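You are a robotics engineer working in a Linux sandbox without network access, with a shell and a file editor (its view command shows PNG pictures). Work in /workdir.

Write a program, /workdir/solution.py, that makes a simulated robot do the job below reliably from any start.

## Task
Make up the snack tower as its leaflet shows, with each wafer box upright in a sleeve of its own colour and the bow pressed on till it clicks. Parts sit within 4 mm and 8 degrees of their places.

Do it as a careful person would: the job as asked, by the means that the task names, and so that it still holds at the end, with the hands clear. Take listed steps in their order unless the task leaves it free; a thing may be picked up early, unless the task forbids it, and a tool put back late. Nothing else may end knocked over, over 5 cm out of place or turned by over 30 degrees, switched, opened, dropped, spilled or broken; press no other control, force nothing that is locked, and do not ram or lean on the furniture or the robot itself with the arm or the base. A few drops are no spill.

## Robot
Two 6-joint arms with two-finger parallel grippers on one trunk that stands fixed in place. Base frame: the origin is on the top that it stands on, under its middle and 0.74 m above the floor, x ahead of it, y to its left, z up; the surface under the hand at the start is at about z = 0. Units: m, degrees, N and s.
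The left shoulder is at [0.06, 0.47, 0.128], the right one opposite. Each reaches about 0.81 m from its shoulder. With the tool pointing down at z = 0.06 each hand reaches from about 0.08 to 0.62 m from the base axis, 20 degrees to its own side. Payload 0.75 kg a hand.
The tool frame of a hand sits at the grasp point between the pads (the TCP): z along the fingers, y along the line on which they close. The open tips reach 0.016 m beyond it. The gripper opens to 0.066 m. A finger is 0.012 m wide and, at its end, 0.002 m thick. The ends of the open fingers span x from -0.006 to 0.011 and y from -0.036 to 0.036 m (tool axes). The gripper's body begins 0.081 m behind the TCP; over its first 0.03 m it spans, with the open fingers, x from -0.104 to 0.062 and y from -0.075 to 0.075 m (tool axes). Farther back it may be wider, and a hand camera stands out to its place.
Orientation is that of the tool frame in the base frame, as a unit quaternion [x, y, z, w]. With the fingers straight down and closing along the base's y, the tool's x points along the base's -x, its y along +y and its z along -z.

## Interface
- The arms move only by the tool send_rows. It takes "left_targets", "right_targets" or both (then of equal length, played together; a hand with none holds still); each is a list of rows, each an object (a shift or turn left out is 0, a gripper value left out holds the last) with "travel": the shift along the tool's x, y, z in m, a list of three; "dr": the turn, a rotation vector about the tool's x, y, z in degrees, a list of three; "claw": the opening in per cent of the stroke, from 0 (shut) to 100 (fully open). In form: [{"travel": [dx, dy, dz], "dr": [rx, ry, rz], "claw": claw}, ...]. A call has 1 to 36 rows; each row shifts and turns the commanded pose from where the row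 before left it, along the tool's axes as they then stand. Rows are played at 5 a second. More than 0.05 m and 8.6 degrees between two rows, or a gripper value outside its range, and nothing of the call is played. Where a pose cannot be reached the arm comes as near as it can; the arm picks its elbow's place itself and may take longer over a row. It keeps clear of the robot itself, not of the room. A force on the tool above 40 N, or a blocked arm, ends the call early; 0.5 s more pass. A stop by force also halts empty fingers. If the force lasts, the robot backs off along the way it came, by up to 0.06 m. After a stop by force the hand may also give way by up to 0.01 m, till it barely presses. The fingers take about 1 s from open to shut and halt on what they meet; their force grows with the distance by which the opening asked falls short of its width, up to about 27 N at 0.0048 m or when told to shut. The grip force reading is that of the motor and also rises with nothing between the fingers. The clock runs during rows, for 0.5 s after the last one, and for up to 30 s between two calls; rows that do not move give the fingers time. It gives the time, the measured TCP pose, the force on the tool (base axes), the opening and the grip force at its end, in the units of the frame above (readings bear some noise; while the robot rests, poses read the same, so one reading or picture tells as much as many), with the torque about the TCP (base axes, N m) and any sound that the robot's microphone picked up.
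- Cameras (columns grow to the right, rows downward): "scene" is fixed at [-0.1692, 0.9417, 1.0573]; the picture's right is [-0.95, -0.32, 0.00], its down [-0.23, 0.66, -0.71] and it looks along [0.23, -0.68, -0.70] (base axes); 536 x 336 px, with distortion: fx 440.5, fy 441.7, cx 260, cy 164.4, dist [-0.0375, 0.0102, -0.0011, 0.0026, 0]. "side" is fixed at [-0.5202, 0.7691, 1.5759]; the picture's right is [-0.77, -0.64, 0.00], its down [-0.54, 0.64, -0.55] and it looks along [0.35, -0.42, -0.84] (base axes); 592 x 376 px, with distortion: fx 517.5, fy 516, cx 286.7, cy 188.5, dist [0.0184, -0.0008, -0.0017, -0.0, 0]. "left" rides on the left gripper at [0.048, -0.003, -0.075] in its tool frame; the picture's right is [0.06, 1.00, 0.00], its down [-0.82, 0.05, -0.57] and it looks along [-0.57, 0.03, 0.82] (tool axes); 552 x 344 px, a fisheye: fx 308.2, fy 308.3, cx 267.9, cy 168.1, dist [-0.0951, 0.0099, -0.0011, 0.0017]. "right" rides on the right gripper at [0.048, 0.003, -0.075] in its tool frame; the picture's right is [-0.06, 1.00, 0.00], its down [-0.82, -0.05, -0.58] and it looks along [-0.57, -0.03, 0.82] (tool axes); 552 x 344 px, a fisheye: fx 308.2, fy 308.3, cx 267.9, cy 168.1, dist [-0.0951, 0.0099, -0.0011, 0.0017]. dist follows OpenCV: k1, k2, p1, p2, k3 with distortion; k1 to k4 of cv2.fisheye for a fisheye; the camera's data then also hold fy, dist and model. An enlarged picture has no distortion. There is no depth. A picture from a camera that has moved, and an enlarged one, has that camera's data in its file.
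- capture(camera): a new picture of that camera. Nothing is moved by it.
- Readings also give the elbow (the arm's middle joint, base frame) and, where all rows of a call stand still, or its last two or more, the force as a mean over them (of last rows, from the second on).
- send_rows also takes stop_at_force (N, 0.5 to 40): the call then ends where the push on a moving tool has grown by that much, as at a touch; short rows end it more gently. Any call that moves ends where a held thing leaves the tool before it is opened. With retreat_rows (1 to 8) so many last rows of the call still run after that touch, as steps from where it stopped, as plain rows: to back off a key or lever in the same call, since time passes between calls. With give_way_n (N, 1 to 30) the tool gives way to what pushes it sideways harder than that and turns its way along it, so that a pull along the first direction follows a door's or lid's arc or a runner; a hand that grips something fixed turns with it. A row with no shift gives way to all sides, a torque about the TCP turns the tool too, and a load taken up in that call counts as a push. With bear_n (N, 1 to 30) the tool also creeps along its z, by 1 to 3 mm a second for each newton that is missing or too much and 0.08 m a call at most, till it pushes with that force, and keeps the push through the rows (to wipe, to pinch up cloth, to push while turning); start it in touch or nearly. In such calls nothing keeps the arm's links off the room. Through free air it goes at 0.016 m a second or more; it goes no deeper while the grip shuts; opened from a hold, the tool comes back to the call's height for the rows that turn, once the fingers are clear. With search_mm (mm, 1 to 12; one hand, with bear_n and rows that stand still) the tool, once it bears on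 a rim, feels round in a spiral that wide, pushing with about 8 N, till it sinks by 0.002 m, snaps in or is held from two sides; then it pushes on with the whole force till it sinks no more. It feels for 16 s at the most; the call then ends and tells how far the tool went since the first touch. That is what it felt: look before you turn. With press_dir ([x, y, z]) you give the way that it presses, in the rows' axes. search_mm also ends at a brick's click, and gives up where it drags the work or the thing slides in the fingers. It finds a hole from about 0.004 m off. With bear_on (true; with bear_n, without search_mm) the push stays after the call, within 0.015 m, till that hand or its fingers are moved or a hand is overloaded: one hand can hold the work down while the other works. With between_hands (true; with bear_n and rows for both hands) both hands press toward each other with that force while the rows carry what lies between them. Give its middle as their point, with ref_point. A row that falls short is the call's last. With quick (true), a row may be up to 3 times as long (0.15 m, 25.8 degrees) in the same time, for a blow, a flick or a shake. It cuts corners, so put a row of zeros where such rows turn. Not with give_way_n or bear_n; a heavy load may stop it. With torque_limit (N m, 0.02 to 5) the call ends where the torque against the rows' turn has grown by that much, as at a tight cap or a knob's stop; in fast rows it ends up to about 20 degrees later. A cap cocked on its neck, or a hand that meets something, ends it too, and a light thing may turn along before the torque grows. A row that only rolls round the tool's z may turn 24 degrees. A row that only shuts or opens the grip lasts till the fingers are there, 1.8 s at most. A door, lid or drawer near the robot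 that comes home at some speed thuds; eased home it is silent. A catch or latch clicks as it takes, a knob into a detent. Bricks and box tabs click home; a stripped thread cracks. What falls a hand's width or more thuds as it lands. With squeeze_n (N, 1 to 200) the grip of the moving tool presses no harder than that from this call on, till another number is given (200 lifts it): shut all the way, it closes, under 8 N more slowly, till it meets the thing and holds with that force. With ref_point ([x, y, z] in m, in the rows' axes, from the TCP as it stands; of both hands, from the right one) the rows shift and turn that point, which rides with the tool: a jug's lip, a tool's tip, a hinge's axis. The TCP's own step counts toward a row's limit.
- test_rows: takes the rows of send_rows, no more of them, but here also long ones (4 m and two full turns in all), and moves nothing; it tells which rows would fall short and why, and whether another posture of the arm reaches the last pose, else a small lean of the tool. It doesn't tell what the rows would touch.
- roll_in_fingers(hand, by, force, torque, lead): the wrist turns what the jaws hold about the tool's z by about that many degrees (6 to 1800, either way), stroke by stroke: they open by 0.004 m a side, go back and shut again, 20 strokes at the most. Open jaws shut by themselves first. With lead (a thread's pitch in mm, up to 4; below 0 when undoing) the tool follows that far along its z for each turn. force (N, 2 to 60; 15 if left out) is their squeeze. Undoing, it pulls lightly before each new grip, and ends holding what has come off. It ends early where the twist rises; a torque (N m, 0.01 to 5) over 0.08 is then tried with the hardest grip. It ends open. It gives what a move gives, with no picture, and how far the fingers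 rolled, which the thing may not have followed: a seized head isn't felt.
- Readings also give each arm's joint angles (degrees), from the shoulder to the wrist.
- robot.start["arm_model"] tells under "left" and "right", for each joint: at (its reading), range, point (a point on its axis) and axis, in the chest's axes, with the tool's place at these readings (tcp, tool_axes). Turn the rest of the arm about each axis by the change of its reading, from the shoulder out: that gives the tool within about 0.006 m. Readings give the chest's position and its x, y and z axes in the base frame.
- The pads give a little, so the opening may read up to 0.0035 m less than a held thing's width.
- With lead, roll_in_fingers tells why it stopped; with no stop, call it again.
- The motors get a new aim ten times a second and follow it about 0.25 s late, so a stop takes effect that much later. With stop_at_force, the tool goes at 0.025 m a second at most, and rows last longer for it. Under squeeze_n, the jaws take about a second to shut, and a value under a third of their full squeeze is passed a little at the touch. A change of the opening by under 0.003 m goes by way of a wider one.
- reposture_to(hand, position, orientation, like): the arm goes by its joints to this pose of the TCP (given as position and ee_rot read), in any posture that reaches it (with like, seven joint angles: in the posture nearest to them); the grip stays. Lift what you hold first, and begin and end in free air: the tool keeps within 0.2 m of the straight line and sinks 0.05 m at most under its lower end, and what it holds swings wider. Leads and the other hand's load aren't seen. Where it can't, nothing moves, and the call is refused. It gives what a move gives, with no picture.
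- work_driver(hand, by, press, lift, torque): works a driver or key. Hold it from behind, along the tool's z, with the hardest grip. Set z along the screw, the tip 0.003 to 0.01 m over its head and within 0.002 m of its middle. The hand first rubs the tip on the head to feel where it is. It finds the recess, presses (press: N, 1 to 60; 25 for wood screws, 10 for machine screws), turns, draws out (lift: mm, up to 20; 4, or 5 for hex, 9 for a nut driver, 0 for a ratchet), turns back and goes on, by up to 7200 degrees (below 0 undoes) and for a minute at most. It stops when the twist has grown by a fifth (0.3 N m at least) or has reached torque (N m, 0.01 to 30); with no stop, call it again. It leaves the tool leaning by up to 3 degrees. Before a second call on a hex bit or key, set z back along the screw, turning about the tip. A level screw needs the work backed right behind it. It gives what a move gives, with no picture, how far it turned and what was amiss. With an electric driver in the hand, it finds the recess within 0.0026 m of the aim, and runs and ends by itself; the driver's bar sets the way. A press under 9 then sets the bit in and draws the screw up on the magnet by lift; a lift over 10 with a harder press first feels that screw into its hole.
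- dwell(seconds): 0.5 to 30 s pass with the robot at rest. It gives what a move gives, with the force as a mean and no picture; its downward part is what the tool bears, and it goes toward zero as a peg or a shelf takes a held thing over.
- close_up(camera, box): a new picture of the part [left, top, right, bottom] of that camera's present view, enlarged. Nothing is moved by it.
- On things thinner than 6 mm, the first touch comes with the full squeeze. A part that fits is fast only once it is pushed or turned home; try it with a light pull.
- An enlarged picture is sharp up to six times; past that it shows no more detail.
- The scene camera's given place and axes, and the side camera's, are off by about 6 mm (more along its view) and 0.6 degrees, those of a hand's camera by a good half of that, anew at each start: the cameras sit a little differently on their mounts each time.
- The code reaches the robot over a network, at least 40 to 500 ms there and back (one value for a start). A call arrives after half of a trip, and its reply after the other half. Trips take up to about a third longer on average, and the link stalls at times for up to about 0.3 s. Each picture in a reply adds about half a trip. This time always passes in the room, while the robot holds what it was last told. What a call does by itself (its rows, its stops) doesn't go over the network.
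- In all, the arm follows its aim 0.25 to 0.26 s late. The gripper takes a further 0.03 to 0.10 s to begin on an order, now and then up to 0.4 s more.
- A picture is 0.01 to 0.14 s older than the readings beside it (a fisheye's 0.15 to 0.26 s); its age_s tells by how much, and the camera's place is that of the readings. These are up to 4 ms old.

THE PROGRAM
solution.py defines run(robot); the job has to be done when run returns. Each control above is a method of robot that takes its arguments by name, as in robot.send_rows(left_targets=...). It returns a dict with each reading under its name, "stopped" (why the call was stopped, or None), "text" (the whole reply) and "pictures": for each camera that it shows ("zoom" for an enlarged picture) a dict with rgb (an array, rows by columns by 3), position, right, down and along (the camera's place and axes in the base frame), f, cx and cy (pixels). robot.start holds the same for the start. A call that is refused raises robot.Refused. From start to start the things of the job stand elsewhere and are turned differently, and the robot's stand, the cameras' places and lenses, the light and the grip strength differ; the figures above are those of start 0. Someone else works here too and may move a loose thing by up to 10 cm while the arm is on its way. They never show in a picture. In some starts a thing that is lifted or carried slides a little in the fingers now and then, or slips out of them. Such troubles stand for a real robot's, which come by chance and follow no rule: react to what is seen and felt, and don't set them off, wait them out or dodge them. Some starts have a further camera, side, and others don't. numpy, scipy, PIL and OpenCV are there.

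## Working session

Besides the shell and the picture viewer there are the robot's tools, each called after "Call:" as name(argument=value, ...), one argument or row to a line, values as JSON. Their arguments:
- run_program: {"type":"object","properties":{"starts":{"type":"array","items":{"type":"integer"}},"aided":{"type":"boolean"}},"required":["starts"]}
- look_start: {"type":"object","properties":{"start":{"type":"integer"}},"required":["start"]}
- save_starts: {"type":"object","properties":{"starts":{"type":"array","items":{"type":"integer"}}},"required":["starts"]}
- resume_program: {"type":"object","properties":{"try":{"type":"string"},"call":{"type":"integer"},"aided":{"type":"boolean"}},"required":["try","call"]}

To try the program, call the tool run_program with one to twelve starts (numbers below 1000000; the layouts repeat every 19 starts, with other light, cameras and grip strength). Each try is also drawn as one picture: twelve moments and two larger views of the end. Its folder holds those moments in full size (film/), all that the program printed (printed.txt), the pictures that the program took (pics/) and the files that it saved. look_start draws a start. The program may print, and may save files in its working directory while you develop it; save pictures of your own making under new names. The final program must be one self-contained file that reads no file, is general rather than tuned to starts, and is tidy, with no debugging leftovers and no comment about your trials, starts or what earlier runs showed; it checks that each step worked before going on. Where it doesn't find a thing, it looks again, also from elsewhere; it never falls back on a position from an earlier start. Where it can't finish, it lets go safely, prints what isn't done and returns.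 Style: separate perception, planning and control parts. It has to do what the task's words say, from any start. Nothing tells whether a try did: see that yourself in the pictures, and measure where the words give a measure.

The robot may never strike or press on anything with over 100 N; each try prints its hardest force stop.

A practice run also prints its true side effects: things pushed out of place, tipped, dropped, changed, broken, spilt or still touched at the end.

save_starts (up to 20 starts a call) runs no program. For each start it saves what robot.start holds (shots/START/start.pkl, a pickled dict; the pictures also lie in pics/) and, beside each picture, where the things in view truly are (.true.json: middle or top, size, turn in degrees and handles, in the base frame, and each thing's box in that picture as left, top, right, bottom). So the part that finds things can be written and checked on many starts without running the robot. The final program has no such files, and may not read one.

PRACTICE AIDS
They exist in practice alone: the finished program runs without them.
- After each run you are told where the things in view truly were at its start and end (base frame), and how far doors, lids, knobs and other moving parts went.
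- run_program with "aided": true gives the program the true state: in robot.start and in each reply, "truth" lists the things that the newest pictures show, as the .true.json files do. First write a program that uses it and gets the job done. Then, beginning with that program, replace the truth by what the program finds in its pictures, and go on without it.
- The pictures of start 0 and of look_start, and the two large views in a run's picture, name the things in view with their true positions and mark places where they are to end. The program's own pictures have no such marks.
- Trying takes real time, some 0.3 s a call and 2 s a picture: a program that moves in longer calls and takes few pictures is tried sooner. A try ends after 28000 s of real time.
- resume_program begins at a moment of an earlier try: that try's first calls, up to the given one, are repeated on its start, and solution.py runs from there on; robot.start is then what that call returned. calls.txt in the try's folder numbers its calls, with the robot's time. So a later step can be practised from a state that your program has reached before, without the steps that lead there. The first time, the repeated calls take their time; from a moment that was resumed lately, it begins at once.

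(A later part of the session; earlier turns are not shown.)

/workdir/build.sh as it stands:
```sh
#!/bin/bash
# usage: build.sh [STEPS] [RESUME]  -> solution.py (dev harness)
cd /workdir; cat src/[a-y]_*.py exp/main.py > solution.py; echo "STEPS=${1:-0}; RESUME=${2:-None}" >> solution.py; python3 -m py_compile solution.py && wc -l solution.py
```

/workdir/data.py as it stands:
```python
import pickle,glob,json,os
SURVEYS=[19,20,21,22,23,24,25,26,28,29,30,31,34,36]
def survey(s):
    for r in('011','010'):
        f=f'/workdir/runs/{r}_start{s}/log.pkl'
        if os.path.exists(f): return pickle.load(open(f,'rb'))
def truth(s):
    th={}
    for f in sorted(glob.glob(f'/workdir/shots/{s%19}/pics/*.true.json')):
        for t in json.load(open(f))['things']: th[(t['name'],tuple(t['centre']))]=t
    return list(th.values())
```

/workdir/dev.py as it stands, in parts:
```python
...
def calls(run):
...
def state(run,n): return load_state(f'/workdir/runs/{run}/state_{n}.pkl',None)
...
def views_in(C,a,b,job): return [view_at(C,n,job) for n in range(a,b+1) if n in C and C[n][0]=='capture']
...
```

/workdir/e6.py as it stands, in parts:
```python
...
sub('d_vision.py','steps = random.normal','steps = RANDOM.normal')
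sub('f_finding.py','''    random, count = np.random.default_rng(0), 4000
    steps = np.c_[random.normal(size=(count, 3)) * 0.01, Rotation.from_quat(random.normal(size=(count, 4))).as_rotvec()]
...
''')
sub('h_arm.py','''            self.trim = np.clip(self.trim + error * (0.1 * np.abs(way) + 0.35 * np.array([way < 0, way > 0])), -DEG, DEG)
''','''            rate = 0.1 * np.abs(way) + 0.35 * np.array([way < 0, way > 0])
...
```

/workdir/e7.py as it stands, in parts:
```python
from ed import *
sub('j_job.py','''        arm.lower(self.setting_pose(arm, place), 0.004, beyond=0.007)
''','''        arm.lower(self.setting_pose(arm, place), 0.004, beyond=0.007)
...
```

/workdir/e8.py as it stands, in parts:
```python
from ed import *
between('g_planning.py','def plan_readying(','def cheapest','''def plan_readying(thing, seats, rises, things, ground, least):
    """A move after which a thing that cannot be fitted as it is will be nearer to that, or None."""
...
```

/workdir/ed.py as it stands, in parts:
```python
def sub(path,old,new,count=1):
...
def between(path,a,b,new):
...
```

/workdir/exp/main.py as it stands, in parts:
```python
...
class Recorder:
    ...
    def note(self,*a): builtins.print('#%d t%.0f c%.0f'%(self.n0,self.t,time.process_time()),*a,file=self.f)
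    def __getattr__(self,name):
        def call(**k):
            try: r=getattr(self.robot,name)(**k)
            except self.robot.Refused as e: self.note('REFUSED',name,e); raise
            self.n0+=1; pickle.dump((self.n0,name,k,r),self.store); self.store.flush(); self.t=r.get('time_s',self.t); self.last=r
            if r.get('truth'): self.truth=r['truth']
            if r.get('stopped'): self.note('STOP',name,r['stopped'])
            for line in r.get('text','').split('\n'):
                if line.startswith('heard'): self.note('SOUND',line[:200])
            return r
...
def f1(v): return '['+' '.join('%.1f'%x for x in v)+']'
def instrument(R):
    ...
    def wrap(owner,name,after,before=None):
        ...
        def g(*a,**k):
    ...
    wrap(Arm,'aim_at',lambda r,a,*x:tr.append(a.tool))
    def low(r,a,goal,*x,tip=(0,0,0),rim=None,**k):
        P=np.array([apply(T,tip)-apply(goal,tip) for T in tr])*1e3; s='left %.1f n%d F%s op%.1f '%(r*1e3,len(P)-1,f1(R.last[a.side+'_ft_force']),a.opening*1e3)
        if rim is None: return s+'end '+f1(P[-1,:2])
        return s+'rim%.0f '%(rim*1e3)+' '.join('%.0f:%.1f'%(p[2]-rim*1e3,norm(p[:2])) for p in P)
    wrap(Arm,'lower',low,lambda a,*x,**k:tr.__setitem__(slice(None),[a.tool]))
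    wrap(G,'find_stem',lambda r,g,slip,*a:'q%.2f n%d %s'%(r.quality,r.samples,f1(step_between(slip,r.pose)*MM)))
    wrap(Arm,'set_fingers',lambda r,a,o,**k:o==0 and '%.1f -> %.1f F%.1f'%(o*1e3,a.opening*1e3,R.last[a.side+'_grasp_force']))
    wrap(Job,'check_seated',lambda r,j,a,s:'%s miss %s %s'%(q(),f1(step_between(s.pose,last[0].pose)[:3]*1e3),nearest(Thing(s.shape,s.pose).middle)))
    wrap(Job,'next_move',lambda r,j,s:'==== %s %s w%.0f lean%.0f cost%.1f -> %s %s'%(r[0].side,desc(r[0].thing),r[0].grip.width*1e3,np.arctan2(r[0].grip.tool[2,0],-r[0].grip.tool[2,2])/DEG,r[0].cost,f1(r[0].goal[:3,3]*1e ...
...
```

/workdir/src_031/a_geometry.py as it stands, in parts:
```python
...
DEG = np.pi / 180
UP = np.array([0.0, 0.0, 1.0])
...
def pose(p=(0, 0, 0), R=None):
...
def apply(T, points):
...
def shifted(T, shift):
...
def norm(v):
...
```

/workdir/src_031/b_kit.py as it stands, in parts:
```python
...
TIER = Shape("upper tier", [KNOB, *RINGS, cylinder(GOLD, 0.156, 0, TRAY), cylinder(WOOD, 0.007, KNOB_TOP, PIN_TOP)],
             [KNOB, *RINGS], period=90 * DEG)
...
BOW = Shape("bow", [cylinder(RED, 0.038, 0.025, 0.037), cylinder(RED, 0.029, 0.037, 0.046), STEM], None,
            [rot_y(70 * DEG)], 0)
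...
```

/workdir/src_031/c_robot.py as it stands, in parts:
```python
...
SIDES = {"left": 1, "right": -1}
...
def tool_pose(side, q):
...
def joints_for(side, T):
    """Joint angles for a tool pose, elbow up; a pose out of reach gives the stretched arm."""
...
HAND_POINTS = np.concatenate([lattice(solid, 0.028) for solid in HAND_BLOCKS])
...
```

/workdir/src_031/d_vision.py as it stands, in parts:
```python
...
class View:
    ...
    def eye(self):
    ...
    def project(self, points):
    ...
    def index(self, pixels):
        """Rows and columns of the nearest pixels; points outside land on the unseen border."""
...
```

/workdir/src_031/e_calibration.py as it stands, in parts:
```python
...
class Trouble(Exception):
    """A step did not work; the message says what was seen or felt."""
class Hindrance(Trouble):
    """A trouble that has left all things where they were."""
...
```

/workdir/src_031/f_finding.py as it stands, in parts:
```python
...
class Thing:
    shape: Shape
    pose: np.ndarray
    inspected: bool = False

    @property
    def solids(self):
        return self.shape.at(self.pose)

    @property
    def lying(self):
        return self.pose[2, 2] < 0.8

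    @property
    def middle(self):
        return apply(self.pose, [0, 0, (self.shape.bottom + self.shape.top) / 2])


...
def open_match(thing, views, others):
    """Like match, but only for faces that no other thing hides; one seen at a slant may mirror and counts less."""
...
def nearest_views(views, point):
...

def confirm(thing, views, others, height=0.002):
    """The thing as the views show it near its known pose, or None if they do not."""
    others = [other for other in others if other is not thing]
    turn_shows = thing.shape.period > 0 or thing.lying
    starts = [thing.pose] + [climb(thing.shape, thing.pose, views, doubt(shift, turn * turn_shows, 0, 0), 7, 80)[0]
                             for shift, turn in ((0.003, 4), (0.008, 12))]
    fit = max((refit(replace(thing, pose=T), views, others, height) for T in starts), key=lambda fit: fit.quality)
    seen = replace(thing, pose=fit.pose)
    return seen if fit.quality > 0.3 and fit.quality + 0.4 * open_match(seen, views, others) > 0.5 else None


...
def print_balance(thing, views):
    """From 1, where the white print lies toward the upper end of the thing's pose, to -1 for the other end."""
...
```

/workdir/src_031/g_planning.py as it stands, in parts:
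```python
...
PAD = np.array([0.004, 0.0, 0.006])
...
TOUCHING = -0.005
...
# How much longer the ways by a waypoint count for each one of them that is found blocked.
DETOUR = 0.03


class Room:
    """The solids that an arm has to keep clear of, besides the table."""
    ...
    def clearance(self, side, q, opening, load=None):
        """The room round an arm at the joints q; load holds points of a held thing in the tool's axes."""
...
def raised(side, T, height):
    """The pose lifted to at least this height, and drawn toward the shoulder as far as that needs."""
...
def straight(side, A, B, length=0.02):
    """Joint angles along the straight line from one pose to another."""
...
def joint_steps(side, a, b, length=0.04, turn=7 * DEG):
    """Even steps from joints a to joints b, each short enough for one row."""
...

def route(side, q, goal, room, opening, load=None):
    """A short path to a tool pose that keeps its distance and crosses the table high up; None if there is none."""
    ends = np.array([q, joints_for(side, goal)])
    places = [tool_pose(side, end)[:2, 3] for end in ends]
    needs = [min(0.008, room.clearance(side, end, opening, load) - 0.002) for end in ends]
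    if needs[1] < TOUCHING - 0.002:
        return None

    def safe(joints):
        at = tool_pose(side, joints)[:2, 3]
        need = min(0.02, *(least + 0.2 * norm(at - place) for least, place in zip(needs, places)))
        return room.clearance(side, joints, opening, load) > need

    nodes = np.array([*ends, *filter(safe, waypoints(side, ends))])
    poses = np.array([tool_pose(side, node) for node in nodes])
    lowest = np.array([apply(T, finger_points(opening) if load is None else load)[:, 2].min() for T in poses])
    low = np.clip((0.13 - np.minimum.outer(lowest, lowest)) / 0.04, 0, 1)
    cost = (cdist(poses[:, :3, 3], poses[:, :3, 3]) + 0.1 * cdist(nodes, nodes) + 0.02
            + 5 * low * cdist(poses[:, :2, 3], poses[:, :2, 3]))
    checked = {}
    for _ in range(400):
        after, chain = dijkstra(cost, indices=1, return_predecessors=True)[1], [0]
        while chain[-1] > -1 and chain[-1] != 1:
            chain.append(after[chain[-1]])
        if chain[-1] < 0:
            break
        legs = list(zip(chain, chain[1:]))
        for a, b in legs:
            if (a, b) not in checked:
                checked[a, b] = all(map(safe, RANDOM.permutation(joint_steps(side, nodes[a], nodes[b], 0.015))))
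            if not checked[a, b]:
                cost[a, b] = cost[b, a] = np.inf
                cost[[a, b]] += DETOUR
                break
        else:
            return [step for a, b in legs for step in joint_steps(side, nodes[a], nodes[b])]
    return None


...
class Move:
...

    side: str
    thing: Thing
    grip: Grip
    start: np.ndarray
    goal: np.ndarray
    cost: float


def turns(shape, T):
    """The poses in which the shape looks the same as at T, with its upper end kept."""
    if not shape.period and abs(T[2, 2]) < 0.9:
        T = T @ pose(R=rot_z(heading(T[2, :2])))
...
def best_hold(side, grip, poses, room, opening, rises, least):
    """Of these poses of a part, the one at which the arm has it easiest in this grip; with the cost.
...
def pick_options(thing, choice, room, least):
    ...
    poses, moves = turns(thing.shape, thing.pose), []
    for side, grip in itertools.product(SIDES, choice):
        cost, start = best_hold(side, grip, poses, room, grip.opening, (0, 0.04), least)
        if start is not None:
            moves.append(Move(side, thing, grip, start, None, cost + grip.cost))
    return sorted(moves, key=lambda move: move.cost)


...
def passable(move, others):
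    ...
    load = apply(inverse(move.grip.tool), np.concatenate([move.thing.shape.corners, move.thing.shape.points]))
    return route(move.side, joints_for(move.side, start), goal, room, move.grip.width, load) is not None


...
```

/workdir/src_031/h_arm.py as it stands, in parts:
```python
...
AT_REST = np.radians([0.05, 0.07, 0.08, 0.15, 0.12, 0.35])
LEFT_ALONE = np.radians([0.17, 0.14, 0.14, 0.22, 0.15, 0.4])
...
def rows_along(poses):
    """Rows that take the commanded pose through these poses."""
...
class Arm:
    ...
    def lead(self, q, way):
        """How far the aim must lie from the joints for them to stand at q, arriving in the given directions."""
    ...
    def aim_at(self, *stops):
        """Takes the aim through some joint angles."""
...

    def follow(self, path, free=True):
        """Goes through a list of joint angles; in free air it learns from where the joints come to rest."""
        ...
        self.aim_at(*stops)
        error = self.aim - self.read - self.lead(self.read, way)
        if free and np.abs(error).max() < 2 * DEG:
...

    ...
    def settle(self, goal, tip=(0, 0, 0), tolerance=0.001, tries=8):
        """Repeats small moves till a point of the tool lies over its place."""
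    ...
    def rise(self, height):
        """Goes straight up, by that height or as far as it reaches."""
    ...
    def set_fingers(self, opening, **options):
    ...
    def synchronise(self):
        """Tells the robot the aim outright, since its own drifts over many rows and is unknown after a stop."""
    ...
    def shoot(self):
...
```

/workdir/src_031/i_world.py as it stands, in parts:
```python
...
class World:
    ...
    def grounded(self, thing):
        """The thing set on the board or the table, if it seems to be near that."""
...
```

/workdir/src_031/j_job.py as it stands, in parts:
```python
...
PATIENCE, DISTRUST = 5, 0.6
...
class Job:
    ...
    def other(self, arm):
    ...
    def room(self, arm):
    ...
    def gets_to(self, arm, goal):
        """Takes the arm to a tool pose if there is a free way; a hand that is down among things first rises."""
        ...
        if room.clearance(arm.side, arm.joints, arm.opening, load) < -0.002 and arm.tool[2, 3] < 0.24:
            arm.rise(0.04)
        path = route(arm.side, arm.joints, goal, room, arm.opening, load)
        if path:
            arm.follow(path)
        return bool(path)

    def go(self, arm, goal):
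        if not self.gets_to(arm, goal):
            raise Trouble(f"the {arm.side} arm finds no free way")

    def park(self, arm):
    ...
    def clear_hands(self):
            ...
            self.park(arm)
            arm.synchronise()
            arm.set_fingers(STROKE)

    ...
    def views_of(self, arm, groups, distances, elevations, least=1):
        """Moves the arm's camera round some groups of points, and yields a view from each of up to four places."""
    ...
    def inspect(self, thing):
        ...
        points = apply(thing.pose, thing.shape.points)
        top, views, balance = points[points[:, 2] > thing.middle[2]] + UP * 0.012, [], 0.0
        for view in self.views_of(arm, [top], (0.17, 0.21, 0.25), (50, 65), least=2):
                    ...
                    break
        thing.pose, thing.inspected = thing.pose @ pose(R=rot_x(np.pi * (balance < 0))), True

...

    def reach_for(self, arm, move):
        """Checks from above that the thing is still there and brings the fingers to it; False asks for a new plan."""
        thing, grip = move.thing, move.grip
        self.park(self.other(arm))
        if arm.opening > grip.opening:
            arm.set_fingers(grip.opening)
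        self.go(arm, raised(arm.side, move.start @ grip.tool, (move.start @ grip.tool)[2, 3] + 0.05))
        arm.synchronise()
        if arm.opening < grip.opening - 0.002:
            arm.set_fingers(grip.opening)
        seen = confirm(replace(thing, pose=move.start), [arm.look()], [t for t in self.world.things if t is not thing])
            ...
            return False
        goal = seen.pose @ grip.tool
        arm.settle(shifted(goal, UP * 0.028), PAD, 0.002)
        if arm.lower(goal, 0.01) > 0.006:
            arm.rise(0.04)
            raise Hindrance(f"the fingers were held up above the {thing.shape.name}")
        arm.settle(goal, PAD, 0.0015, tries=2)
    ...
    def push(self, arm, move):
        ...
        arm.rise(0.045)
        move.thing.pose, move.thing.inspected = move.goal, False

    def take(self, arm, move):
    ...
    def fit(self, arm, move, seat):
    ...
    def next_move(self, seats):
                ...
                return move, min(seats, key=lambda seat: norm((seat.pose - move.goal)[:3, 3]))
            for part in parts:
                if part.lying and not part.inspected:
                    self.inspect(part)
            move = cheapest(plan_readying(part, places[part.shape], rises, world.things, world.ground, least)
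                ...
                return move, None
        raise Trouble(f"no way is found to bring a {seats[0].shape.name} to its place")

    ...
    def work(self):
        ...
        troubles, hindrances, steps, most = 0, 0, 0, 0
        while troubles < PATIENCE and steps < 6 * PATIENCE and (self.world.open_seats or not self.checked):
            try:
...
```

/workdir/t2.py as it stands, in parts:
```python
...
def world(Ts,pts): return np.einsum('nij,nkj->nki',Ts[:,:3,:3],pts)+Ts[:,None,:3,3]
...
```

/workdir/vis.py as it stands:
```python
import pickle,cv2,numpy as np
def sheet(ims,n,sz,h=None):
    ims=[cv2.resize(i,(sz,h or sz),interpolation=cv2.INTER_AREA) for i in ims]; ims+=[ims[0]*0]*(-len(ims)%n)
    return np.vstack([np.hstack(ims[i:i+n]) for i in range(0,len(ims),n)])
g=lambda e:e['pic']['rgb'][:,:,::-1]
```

```bash
cd /workdir && cat > e14.py <<'E'
from ed import *
# --- glare
sub('f_finding.py','''    inspected: bool = False
''','''    inspected: bool = False
    barred: frozenset = frozenset()  # the pairs of an arm and a grip that did not get to it
''')
sub('f_finding.py','''def confirm(thing, views, others, height=0.002):
    """The thing as the views show it near its known pose, or None if they do not."""
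    others = [other for other in others if other is not thing]
''','''def undazzled(thing, views):
    """The views in which no glare washes out the thing."""
    points = apply(thing.pose, thing.shape.points)
    return [view for view in views if view.glare[view.index(view.project(points))].mean() < 0.15]


def confirm(thing, views, others, height=0.002):
    """The thing as the views show it near its known pose, or None; under glare its outline has to do."""
    others, clear = [other for other in others if other is not thing], undazzled(thing, views)
    views = clear or views
''')
sub('f_finding.py','''    return seen if fit.quality > 0.3 and fit.quality + 0.4 * open_match(seen, views, others) > 0.5 else None
''','''    coloured = fit.quality + 0.4 * open_match(seen, views, others) > 0.5
    return seen if fit.quality > 0.3 and (coloured or not clear) else None
''')
between('j_job.py','''        top, views, balance = points''','''        thing.pose, thing.inspected = thing.pose @''','''        top, views, seen = points[points[:, 2] > thing.middle[2]] + UP * 0.012, [], None
        for view in self.views_of(arm, [top], (0.17, 0.21, 0.25), (50, 65), least=2):
            views.append(view)
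            seen = confirm(thing, views, self.world.things) if len(views) > 1 else None
            if seen:
                thing.pose, clear = self.world.grounded(seen).pose, undazzled(seen, views)
                balance = 1.0 if thing.shape is BOW else print_balance(seen, clear or views)
                if abs(balance) > 0.25 and len(clear) > 1:
                    break
        if seen is None:
            raise Trouble(f"the {thing.shape.name} does not show where it was")
''')
# --- routes
sub('g_planning.py','''DETOUR = 0.03
''','''DETOUR = 0.03
# How far the hand keeps from the robot's mast on its way.
BERTH = 0.1
''')
sub('g_planning.py','''def route(side, q, goal, room, opening, load=None):
    """A short path to a tool pose that keeps its distance and crosses the table high up; None if there is none."""
''','''def mast_gap(tool):
    return np.linalg.norm(apply(tool, [*HAND_POINTS, PAD])[:, :2], axis=1).min()


def routes(side, q, goal, room, opening, load=None):
    """Paths to a tool pose that keep their distance and cross the table high up; the shortest first."""
''')
sub('g_planning.py','''    if needs[1] < TOUCHING - 0.002:
        return None

    def safe(joints):
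        at = tool_pose(side, joints)[:2, 3]
        need = min(0.02, *(least + 0.2 * norm(at - place) for least, place in zip(needs, places)))
        return room.clearance(side, joints, opening, load) > need
''','''    berth = min(BERTH, *(mast_gap(tool_pose(side, end)) - 0.01 for end in ends))
    if needs[1] < TOUCHING - 0.002:
        return

    def safe(joints):
        tool = tool_pose(side, joints)
        need = min(0.02, *(least + 0.2 * norm(tool[:2, 3] - place) for least, place in zip(needs, places)))
        return mast_gap(tool) > berth and room.clearance(side, joints, opening, load) > need
''')
sub('g_planning.py','''        if chain[-1] < 0:
            break
''','''        if chain[-1] < 0:
            return
''')
sub('g_planning.py','''            return [step for a, b in legs for step in joint_steps(side, nodes[a], nodes[b])]
    return None
''','''            yield [step for a, b in legs for step in joint_steps(side, nodes[a], nodes[b])]
            cost[chain[:-1], chain[1:]] = cost[chain[1:], chain[:-1]] = np.inf
''')
sub('g_planning.py','''    return route(move.side, joints_for(move.side, start), goal, room, move.grip.width, load) is not None
''','''    return any(routes(move.side, joints_for(move.side, start), goal, room, move.grip.width, load))
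''')
sub('g_planning.py','''    for side, grip in itertools.product(SIDES, choice):
        cost, start = best_hold(side, grip, poses, room, grip.opening, (0, 0.04), least)
        if start is not None:
''','''    for side, grip in itertools.product(SIDES, choice):
        cost, start = best_hold(side, grip, poses, room, grip.opening, (0, 0.04), least)
        if start is not None and (side, grip) not in thing.barred:
''')
# --- asking the robot
between('h_arm.py','''    def follow(self, path, free=True):''','''        error = self.aim - self.read''','''    def aims_for(self, path, slack):
        """The aims that take the joints along a path, and the directions in which they arrive."""
        aims, last = [], self.read
        for q in np.array(path) - self.eye.offsets:
            way = np.sign(q - last) * (np.abs(q - last) > slack)
            last = np.where(way, q, last)
            aims.append(last + self.lead(last, way))
        return aims, way

    def can_follow(self, path):
        """Asks the robot whether it would go all along a path; it keeps farther from itself than it needs to."""
        aims = self.aims_for(path, AT_REST)[0][::-(len(path) // 36 + 1)][::-1]
        rows = rows_along([tool_pose(self.side, aim) for aim in [self.aim, *aims]])
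        with suppress(self.robot.Refused):
            return "fall short" not in self.robot.test_rows(**{f"{self.side}_targets": rows})["text"]
        return False

    def follow(self, path, free=True):
        """Goes through a list of joint angles; in free air it learns from where the joints come to rest."""
        aims, way = self.aims_for(path, AT_REST if free else LEFT_ALONE)
        self.aim_at(*aims)
''')
sub('j_job.py','''        path = route(arm.side, arm.joints, goal, room, arm.opening, load)
        if path:
''','''        paths = itertools.islice(routes(arm.side, arm.joints, goal, room, arm.opening, load), 4)
        path = next(filter(arm.can_follow, paths), None)
        if path:
''')
sub('j_job.py','''        if not self.gets_to(arm, goal):
            raise Trouble(f"the {arm.side} arm finds no free way")
''','''        """Like gets_to, but it searches again, as the search goes partly by chance."""
        if not any(self.gets_to(arm, goal) for _ in range(3)):
            raise Trouble(f"the {arm.side} arm finds no free way")
''')
between('j_job.py','''    def reach_for(self, arm, move):''','''        arm.synchronise()
        if arm.opening < grip''','''    def reach_for(self, arm, move):
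        """Checks from above that the thing is still there and brings the fingers to it; False asks for a new plan."""
        thing, grip, goal = move.thing, move.grip, move.start @ move.grip.tool
        self.park(self.other(arm))
        if arm.opening > grip.opening:
            arm.set_fingers(grip.opening)
        if not self.gets_to(arm, raised(arm.side, goal, goal[2, 3] + 0.05)):
            move.bar()
            return False
''')
sub('j_job.py','''        goal = seen.pose @ grip.tool
        arm.settle(''','''        goal = seen.pose @ grip.tool
        if not arm.can_follow(straight(arm.side, arm.tool, shifted(goal, UP * 0.003))):
            move.bar()
            return False
        arm.settle(''')
sub('j_job.py','''            arm.rise(0.04)
            raise Hindrance(''','''            arm.rise(0.04)
            move.bar()
            raise Hindrance(''')
sub('j_job.py','''        move.thing.pose, move.thing.inspected = move.goal, False
''','''        move.thing.pose, move.thing.inspected, move.thing.barred = move.goal, False, frozenset()
''')
sub('j_job.py','''        raise Trouble(f"no way is found''','''        for part in parts:
            part.barred = frozenset()
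        raise Trouble(f"no way is found''')
sub('j_job.py','steps < 6 * PATIENCE','steps < 12 * PATIENCE')
sub('g_planning.py','''    goal: np.ndarray
    cost: float
''','''    goal: np.ndarray
    cost: float

    def bar(self):
        """Keeps this arm and grip out of further plans for the thing."""
        self.thing.barred |= {(self.side, self.grip)}
''')
E
python3 e14.py && python3 lint.py; sed -n '/^def routes/,/^def sighting/p' src/g_planning.py; cat t_plan.py
```

```text
unused def run
def routes(side, q, goal, room, opening, load=None):
    """Paths to a tool pose that keep their distance and cross the table high up; the shortest first."""
    ends = np.array([q, joints_for(side, goal)])
    places = [tool_pose(side, end)[:2, 3] for end in ends]
    needs = [min(0.008, room.clearance(side, end, opening, load) - 0.002) for end in ends]
    berth = min(BERTH, *(mast_gap(tool_pose(side, end)) - 0.01 for end in ends))
    if needs[1] < TOUCHING - 0.002:
        return

    def safe(joints):
        tool = tool_pose(side, joints)
        need = min(0.02, *(least + 0.2 * norm(tool[:2, 3] - place) for least, place in zip(needs, places)))
        return mast_gap(tool) > berth and room.clearance(side, joints, opening, load) > need

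    nodes = np.array([*ends, *filter(safe, waypoints(side, ends))])
    poses = np.array([tool_pose(side, node) for node in nodes])
    lowest = np.array([apply(T, finger_points(opening) if load is None else load)[:, 2].min() for T in poses])
    low = np.clip((0.13 - np.minimum.outer(lowest, lowest)) / 0.04, 0, 1)
    cost = (cdist(poses[:, :3, 3], poses[:, :3, 3]) + 0.1 * cdist(nodes, nodes) + 0.02
            + 5 * low * cdist(poses[:, :2, 3], poses[:, :2, 3]))
    checked = {}
    for _ in range(400):
        after, chain = dijkstra(cost, indices=1, return_predecessors=True)[1], [0]
        while chain[-1] > -1 and chain[-1] != 1:
            chain.append(after[chain[-1]])
        if chain[-1] < 0:
            return
        legs = list(zip(chain, chain[1:]))
        for a, b in legs:
            if (a, b) not in checked:
                checked[a, b] = all(map(safe, RANDOM.permutation(joint_steps(side, nodes[a], nodes[b], 0.015))))
            if not checked[a, b]:
                cost[a, b] = cost[b, a] = np.inf
                cost[[a, b]] += DETOUR
                break
        else:
            yield [step for a, b in legs for step in joint_steps(side, nodes[a], nodes[b])]
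            cost[chain[:-1], chain[1:]] = cost[chain[1:], chain[:-1]] = np.inf


def sighting_pose(mount, target, distance, elevation, azimuth, roll):
"""usage: t_plan.py MODE seeds...   MODE t = truth layout with noise, r = random; R suffix = also routes"""
exec(open('/workdir/dev.py').read())
def make(seed,mode):
    rng=np.random.default_rng(seed); T=truth(seed); job=state('016_start42',337); w=job.world=World()
    by=lambda n:[t for t in T if n in t['name']]
    off=rng.uniform(-.012,.012,2)
    xy=lambda t:np.array(t['centre'][:2])+off
    b=xy(by('board')[0]) if by('board') else np.array([.309,.015])+off
    w.board=Thing(BOARD,pose([*b,0]))
    lf=by('leaflet'); w.leaflet=Thing(LEAFLET,pose([*((xy(lf[0]) if lf else b+[.27,0])-[.096,0]),0]))
    ground=lambda p:BOARD_TOP*bool(np.all(np.abs(p-b)<[.15,.32]))
    w.base.pose=pose([*xy(by('base')[0]),BOARD_TOP],rot_z(by('base')[0]['yaw']*DEG if mode=='t' else rng.uniform(0,7)))
    def put(S,p,yaw,rest=0,flip=False):
        R=S.rests[rest]; R=R if rest==0 else rot_z(-heading(R[:,2]))@R
        return Thing(S,S.resting(rot_z(yaw+np.pi*flip)@R,p,ground(p)),inspected=True)
    cols=list(rng.permutation(6)); cloth=[xy(t) for t in by('duster')+by('cloth')]
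    t=by('tier')[0]; w.loose=[put(TIER,xy(t),t['yaw']*DEG)]
    items=[]
    for k,t in enumerate(by('wafer')):
        ly=t['tilt']>30; items.append(((GREEN_BOX,ORANGE_BOX)[cols[k%6]%2],xy(t),(t['yaw']+90)*DEG,0 if not ly else 2 if t['centre'][2]>.021 else 1))
    for t in by('tube'): items.append((TUBE,xy(t),(t['yaw']+90)*DEG,int(t['tilt']>30)))
    items.append((BOW,xy(by('bow')[0]),0,0))
    for S,p,yaw,rest in items:
        if mode=='r' and rng.random()<.6:
            for _ in range(300):
                r=int(rng.choice([0,0,0,1,1,2][:6 if 'box' in S.name else 4 if S is TUBE else 3])); p2=rng.uniform([0,.1],[.6,.43]) if S is not TUBE else rng.uniform([0,-.44],[.4,-.1])
                th=put(S,p2,rng.uniform(0,7),r); P=apply(th.pose,np.r_[S.corners,S.points])
                others=w.things+[put(*i) for i in items if i[1] is not p]
                sol=[s for s in solids_of(others) if s.half[1]<.3 and not(s.colour==WOOD and s.wall)]+ROBOT_STAND
                if distance_from(sol,P).min()>.025 and distance_from([s for s in w.board.solids if s.wall],P).min()>.002 and len({ground(q[:2]) for q in P})==1 and all(norm(p2-c)>.1 for c in cloth): p,yaw,rest=p2,heading(th.pose[:,2] if r else th.pose[:,0]),r; break
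        w.loose.append(put(S,p+rng.normal(size=2)*.001,yaw,rest,rest and rng.random()<.5))
    def fake(colour,points,views):
        ok=(points[:,0]<.63)&(np.abs(points[:,1])<.53)&(distance_from(ROBOT_STAND,points+UP*.005)>0)&(distance_from(solids_of(w.loose+[w.base,w.leaflet]),points+UP*.005)>.004)
        for c in cloth: ok&=np.abs(points[:,:2]-c).max(1)>.06
        return ok*2.-1
    globals()['votes']=fake
    w.ground=level_ground([],w.board,[t for t in w.loose if not t.lying])
    for side,a in job.arms.items(): a.read=joints_for(side,pose([.25,.45*SIDES[side],.3],pointing_down()))-a.eye.offsets; a.opening=STROKE; a.load=None
    job.parked=set(SIDES); job.unsure=[]
    return job
def follow(a,path,free=True): a.read=path[-1]-a.eye.offsets
Arm.follow=follow; Arm.synchronise=lambda a:None; Arm.set_fingers=lambda a,o,**k:setattr(a,'opening',o or cur[0].grip.width); Arm.look=lambda a:None
Arm.settle=lambda a,goal,*x,**k:a.follow([joints_for(a.side,goal)])
def lower(a,h,*x,**k): a.follow([joints_for(a.side,shifted(a.tool,UP*(h[2,3]-a.tool[2,3])))]); a.sounds.add('snap'); return 0.
Arm.lower=lower; Job.gauge=lambda *a:None; Job.check_seated=lambda j,a,s:j.world.accept(s,s.pose)
confirm=lambda t,*a:t; Job.inspect=lambda j,t:None; cur=[None]
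def sight(j,arm,seat,*a,**k):
    if seat.shape in(TIER,BOW):
        held=arm.load.thing(arm.tool); P=apply(held.pose,held.shape.corners)
        g=j.views_of(j.other(arm),[P[P[:,2]<P[:,2].min()+.026],apply(seat.host.pose,seat.host.shape.points[::2])],(.17,.21,.25,.29),(18,28,38)); next(g); next(g)
Job.sight=sight
if __name__=='__main__':
  mode=sys.argv[1]
  for seed in map(int,sys.argv[2:]):
    job=make(seed,mode[0]); w=job.world; out=[]; t0=time.time()
    try:
        for k in range(30):
            if not w.open_seats: break
            m,seat=job.next_move(w.open_seats); cur[0]=m
            out.append('%s%s%s%.1f'%(m.thing.shape.name[:2],m.side[0].upper(),'=' if seat else 'P' if not m.grip.width else '_' if m.goal[2,2]<.5 else '^' if m.thing.lying else '>',m.cost))
            if 'R' in mode: job.carry_out(m,seat)
            else:
                w.loose.remove(m.thing)
                w.accept(seat,m.goal) if seat else w.loose.append(Thing(m.thing.shape,m.goal,True))
        else: out.append('LOOP')
        if 'R' in mode:
            for a in job.arms.values(): job.park(a)
    except Trouble as e:
        out.append('FAIL %s '%e+' '.join('%s%s%s'%(t.shape.name[:2],f1(t.middle*1e3),'L%.0f'%(heading(t.pose[:,2])/DEG) if t.lying else '') for t in w.loose if t.shape in[s.shape for s in w.open_seats]))
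    print(seed,'%.0fs'%(time.time()-t0),' '.join(o for o in out if '=' not in o or float(o.split('=')[1])>3),flush=True)
```

```bash
cd /workdir && export OMP_NUM_THREADS=1 OPENBLAS_NUM_THREADS=1 && sed -i 's/^Arm.follow=follow; /Arm.can_follow=lambda a,p:True; Arm.follow=follow; /' t_plan.py && cat t_stock.py && (timeout 560 python3 t_plan.py tR 0 1 2 3 4 5 6 7 8 9 > a.txt 2>&1 &  timeout 560 python3 t_plan.py tR 10 11 12 13 14 15 16 17 18 > b.txt 2>&1; wait); cat a.txt b.txt | cut -c1-250
```

```text
"""t_stock.py RUN STATE lo hi : take_stock on recorded views"""
exec(open('/workdir/dev.py').read())
run=sys.argv[1]; n,lo,hi=map(int,sys.argv[2:5]); C=calls(run); job=state(run,n); w=job.world
if len(sys.argv)>5: w.loose=[]
V=views_in(C,lo,hi,job); t=time.time(); w.take_stock(V)
print(len(V),'%.0fs'%(time.time()-t),' '.join('%s%s%s'%(t.shape.name[:2],f1(t.middle*1e3),f1(t.pose[:3,2]) if t.pose[2,2]<.99 else '') for t in w.loose),[w.missing(s) for s in GRIPS])
0 68s orL_1.5 orL^2.6 orL_3.3 orL^4.2
1 70s orL^2.6 orL_3.5 grL^4.3 grL^4.3 orL^4.3 orL^4.3
2 57s orL>0.9 grL^4.5 tuR>0.8
3 59s orL_3.3 orL^4.4 grL^4.6 grL=3.3 tuR^4.9
4 44s 
5 40s grL^4.3 tuR=3.6
6 43s orL^2.6 grL^4.3
7 37s grL^4.3 tuR^3.7
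8 47s grL^4.8 tuR>1.0
9 50s orL_3.7 orL^4.3 tuR^3.5
10 72s grL_3.7 grL^4.3 grL^4.5 tuR>1.2 tuR^5.6
11 55s grL_3.7 grLP1.2 grL_3.6 grL^4.4 grL^4.5
12 35s 
13 61s grL>3.6 orL^4.3
14 45s tuR_3.0 tuR^3.8
15 52s orL_2.4 orL^2.3 tuR>1.3
16 45s grL^4.3 tuR=3.4 tuR^3.8
17 41s grL=4.0 grL_1.4 grL^2.5 grL=3.8 orL^4.4 tuR^3.5
18 52s tuR>0.8 tuR>0.8
```

```bash
cd /workdir && export OMP_NUM_THREADS=1 OPENBLAS_NUM_THREADS=1 && cat > t_glare.py <<'E'
exec(open('/workdir/dev.py').read())
import os,re
for run in sys.argv[1:]:
    C=calls(run); log=open(f'runs/{run}/log.txt').read()
    ns=[int(x) for x in re.findall(r'^#(\d+) \S+ \S+ take_stock',log,re.M)]
    n=ns[0]; job=state(run,min(int(f.split('_')[-1][:-4]) for f in glob.glob(f'runs/{run}/state_*.pkl'))); w=job.world
    V=views_in(C,1,n,job); out=[]
    for t in w.loose+[Thing(s.shape,s.pose) for s in w.open_seats]:
        v=nearest_views(V,t.middle); c=undazzled(t,v)
        if len(c)<len(v): out.append('%s%s %d/%d %s'%(t.shape.name[:2],'' if t in w.loose else '(seat)',len(c),len(v),confirm(t,v,w.things,.005) is not None))
    print(run,'glare %.3f'%np.mean([v.glare.mean() for v in V]),out,flush=True)
E
R=$(ls runs | grep -E "^03[01]_" | grep -v 117); (python3 t_glare.py $(echo $R | cut -d' ' -f1-10) > a.txt 2>&1 & python3 t_glare.py $(echo $R | cut -d' ' -f11-) > b.txt 2>&1; wait); cat a.txt b.txt | cut -c1-330
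```

```text
030_start115 glare 0.017 ['gr 6/8 True', 'or(seat) 7/8 False']
030_start116 glare 0.018 []
030_start118 glare 0.017 []
030_start120 glare 0.078 ['gr 7/8 True', 'or(seat) 7/8 False']
030_start124 glare 0.049 ['gr 7/8 True', 'or(seat) 7/8 False']
030_start125 glare 0.038 ['gr 5/8 True', 'gr 6/8 True', 'or(seat) 7/8 False']
030_start127 glare 0.009 ['gr 7/8 True', 'or(seat) 7/8 False']
030_start128 glare 0.006 ['or(seat) 7/8 False']
030_start130 glare 0.010 ['gr 6/8 True']
030_start131 glare 0.018 ['or 7/8 True']
030_start132 glare 0.047 ['gr(seat) 4/8 False', 'or(seat) 7/8 False']
031_start133 glare 0.007 ['or(seat) 7/8 False']
031_start134 glare 0.039 ['gr 7/8 True', 'gr 7/8 True', 'or(seat) 7/8 False']
031_start136 glare 0.028 ['gr 7/8 True', 'gr(seat) 7/8 False', 'or(seat) 5/8 False']
031_start142 glare 0.010 ['gr 6/8 True', 'gr(seat) 6/8 False']
031_start143 glare 0.021 ['gr 7/8 True', 'or(seat) 6/8 False']
031_start144 glare 0.013 ['gr 6/8 True', 'gr 5/8 True', 'or(seat) 7/8 False', 'gr(seat) 7/8 False']
031_start145 glare 0.003 ['or(seat) 6/8 False']
031_start146 glare 0.007 ['gr 7/8 True', 'tu 7/8 True', 'or(seat) 7/8 False']
031_start149 glare 0.028 ['gr 6/8 True', 'or(seat) 6/8 False', 'gr(seat) 7/8 False', 'gr(seat) 7/8 False', 'gr(seat) 5/8 False']
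031_start150 glare 0.011 ['or 7/8 True']
```

```bash
cd /workdir && python3 - <<'E'
s=open('exp/main.py').read()
if 'def probe' not in s:
    s=s.replace("    wrap(Job,'check_seated'","""    def probe(r,j,a,seat,*x,**k):
        if not R.truth or seat.shape is not TIER: return None
        j.other(a).shoot(); g={t['name']:t for t in R.truth}
        if 'upper tier' not in g or 'tower base' not in g: return 'unseen'
        t,b=g['upper tier'],g['tower base']; m=(apply(a.tool,a.load.foot)-seat.pose[:3,3])*1e3
        return 'TRUE tier-base %s tilt %s yaw %s %s base %s | model %s q %s'%(f1((np.array(t['centre'])-b['centre'])*1e3),t.get('tilt'),t.get('yaw'),b.get('yaw'),f1(np.array(b['centre'])*1e3),f1(m),f1(a.read/DEG))
    wrap(Job,'sight_from_side',probe); wrap(Job,'goes_home',probe,lambda j,a,s,g:(lambda m:m and R.note('before',m))(probe(None,j,a,s)))
    wrap(Arm,'can_follow',lambda r,a,p:not r and R.last['text'][:230]); wrap(Move,'bar',lambda r,m:'PRINT barred w%.0f'%(m.grip.width*1e3))
    wrap(Job,'check_seated'""")
    s=s.replace("            if r.get('stopped'): self.note","            if name=='send_rows' and 'out of reach' in r['text']: self.note('STOP short',[l for l in r['text'].split('\\n') if 'out of reach' in l][0][-140:])\n            if r.get('stopped'): self.note")
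    open('exp/main.py','w').write(s)
E
./build.sh "[0,1]" "('031_start136',554)"; sed -n 553,556p runs/031_start136/calls.txt | cut -c1-100; grep -n "^554\|^ *554" runs/031_start136/calls.txt | cut -c1-100
```

```text
2516 solution.py
553 1114.6 s send_rows
554 1114.7 s capture
555 1121.0 s send_rows
556 1124.4 s send_rows
554:554 1114.7 s capture
```

Call:
resume_program(
  try="031_start136",
  call=554,
  aided=true,
)

```text
start 136: the program ran to its end; ended at 1419 s after 224 calls; force stops 0; side effects: none; picture: runs/032_start136/film.png
truly, at the start (base frame, m): tower base middle [0.274, -0.035, 0.073], turned -90.0 degrees; wafer box middle [0.411, 0.047, 0.057], turned -174.0 degrees; wafer box middle [0.122, 0.21, 0.013], turned 151.0 degrees; wafer box middle [0.048, 0.243, 0.008], turned -47.0 degrees; wafer box middle [0.179, 0.145, 0.057], turned 29.0 degrees; wafer box middle [0.515, 0.239, 0.048], turned 57.0 degrees; wafer box middle [0.393, 0.102, 0.057], turned 53.0 degrees; upper tier middle [0.364, -0.26, 0.046], turned -90.0 degrees; sweet tube middle [0.228, 0.098, 0.047], turned 103.0 degrees; sweet tube middle [0.191, -0.408, 0.011], turned -1.0 degrees; sweet tube middle [0.438, -0.128, 0.047], turned -127.0 degrees; sweet tube middle [0.115, -0.144, 0.038], turned -126.0 degrees; ribbon bow middle [0.422, -0.052, 0.033], turned -2.0 degrees; tower kit board middle [0.309, -0.035, 0.011], turned -90.0 degrees; tower leaflet middle [0.579, -0.029, 0.133], turned -92.0 degrees; yellow duster middle [0.365, 0.435, 0.014]
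truly, at the end (base frame, m): tower base middle [0.27, -0.046, 0.073], turned -88.0 degrees; wafer box middle [0.206, -0.048, 0.065], turned 92.0 degrees; wafer box middle [0.24, -0.103, 0.065], turned -28.0 degrees; wafer box middle [0.304, -0.1, 0.065], turned 33.0 degrees; wafer box middle [0.335, -0.044, 0.065], turned -88.0 degrees; wafer box middle [0.301, 0.01, 0.065], turned 152.0 degrees; wafer box middle [0.237, 0.008, 0.065], turned 32.0 degrees; upper tier middle [0.27, -0.046, 0.156], turned 92.0 degrees; sweet tube middle [0.228, 0.098, 0.047], turned 103.0 degrees; sweet tube middle [0.191, -0.408, 0.011], turned -1.0 degrees; sweet tube middle [0.438, -0.128, 0.047], turned -126.0 degrees; sweet tube middle [0.115, -0.144, 0.038], turned -126.0 degrees; ribbon bow middle [0.422, -0.052, 0.033], turned -2.0 degrees; yellow duster middle [0.365, 0.435, 0.014]; red dishcloth middle [0.398, -0.514, 0.019]
```

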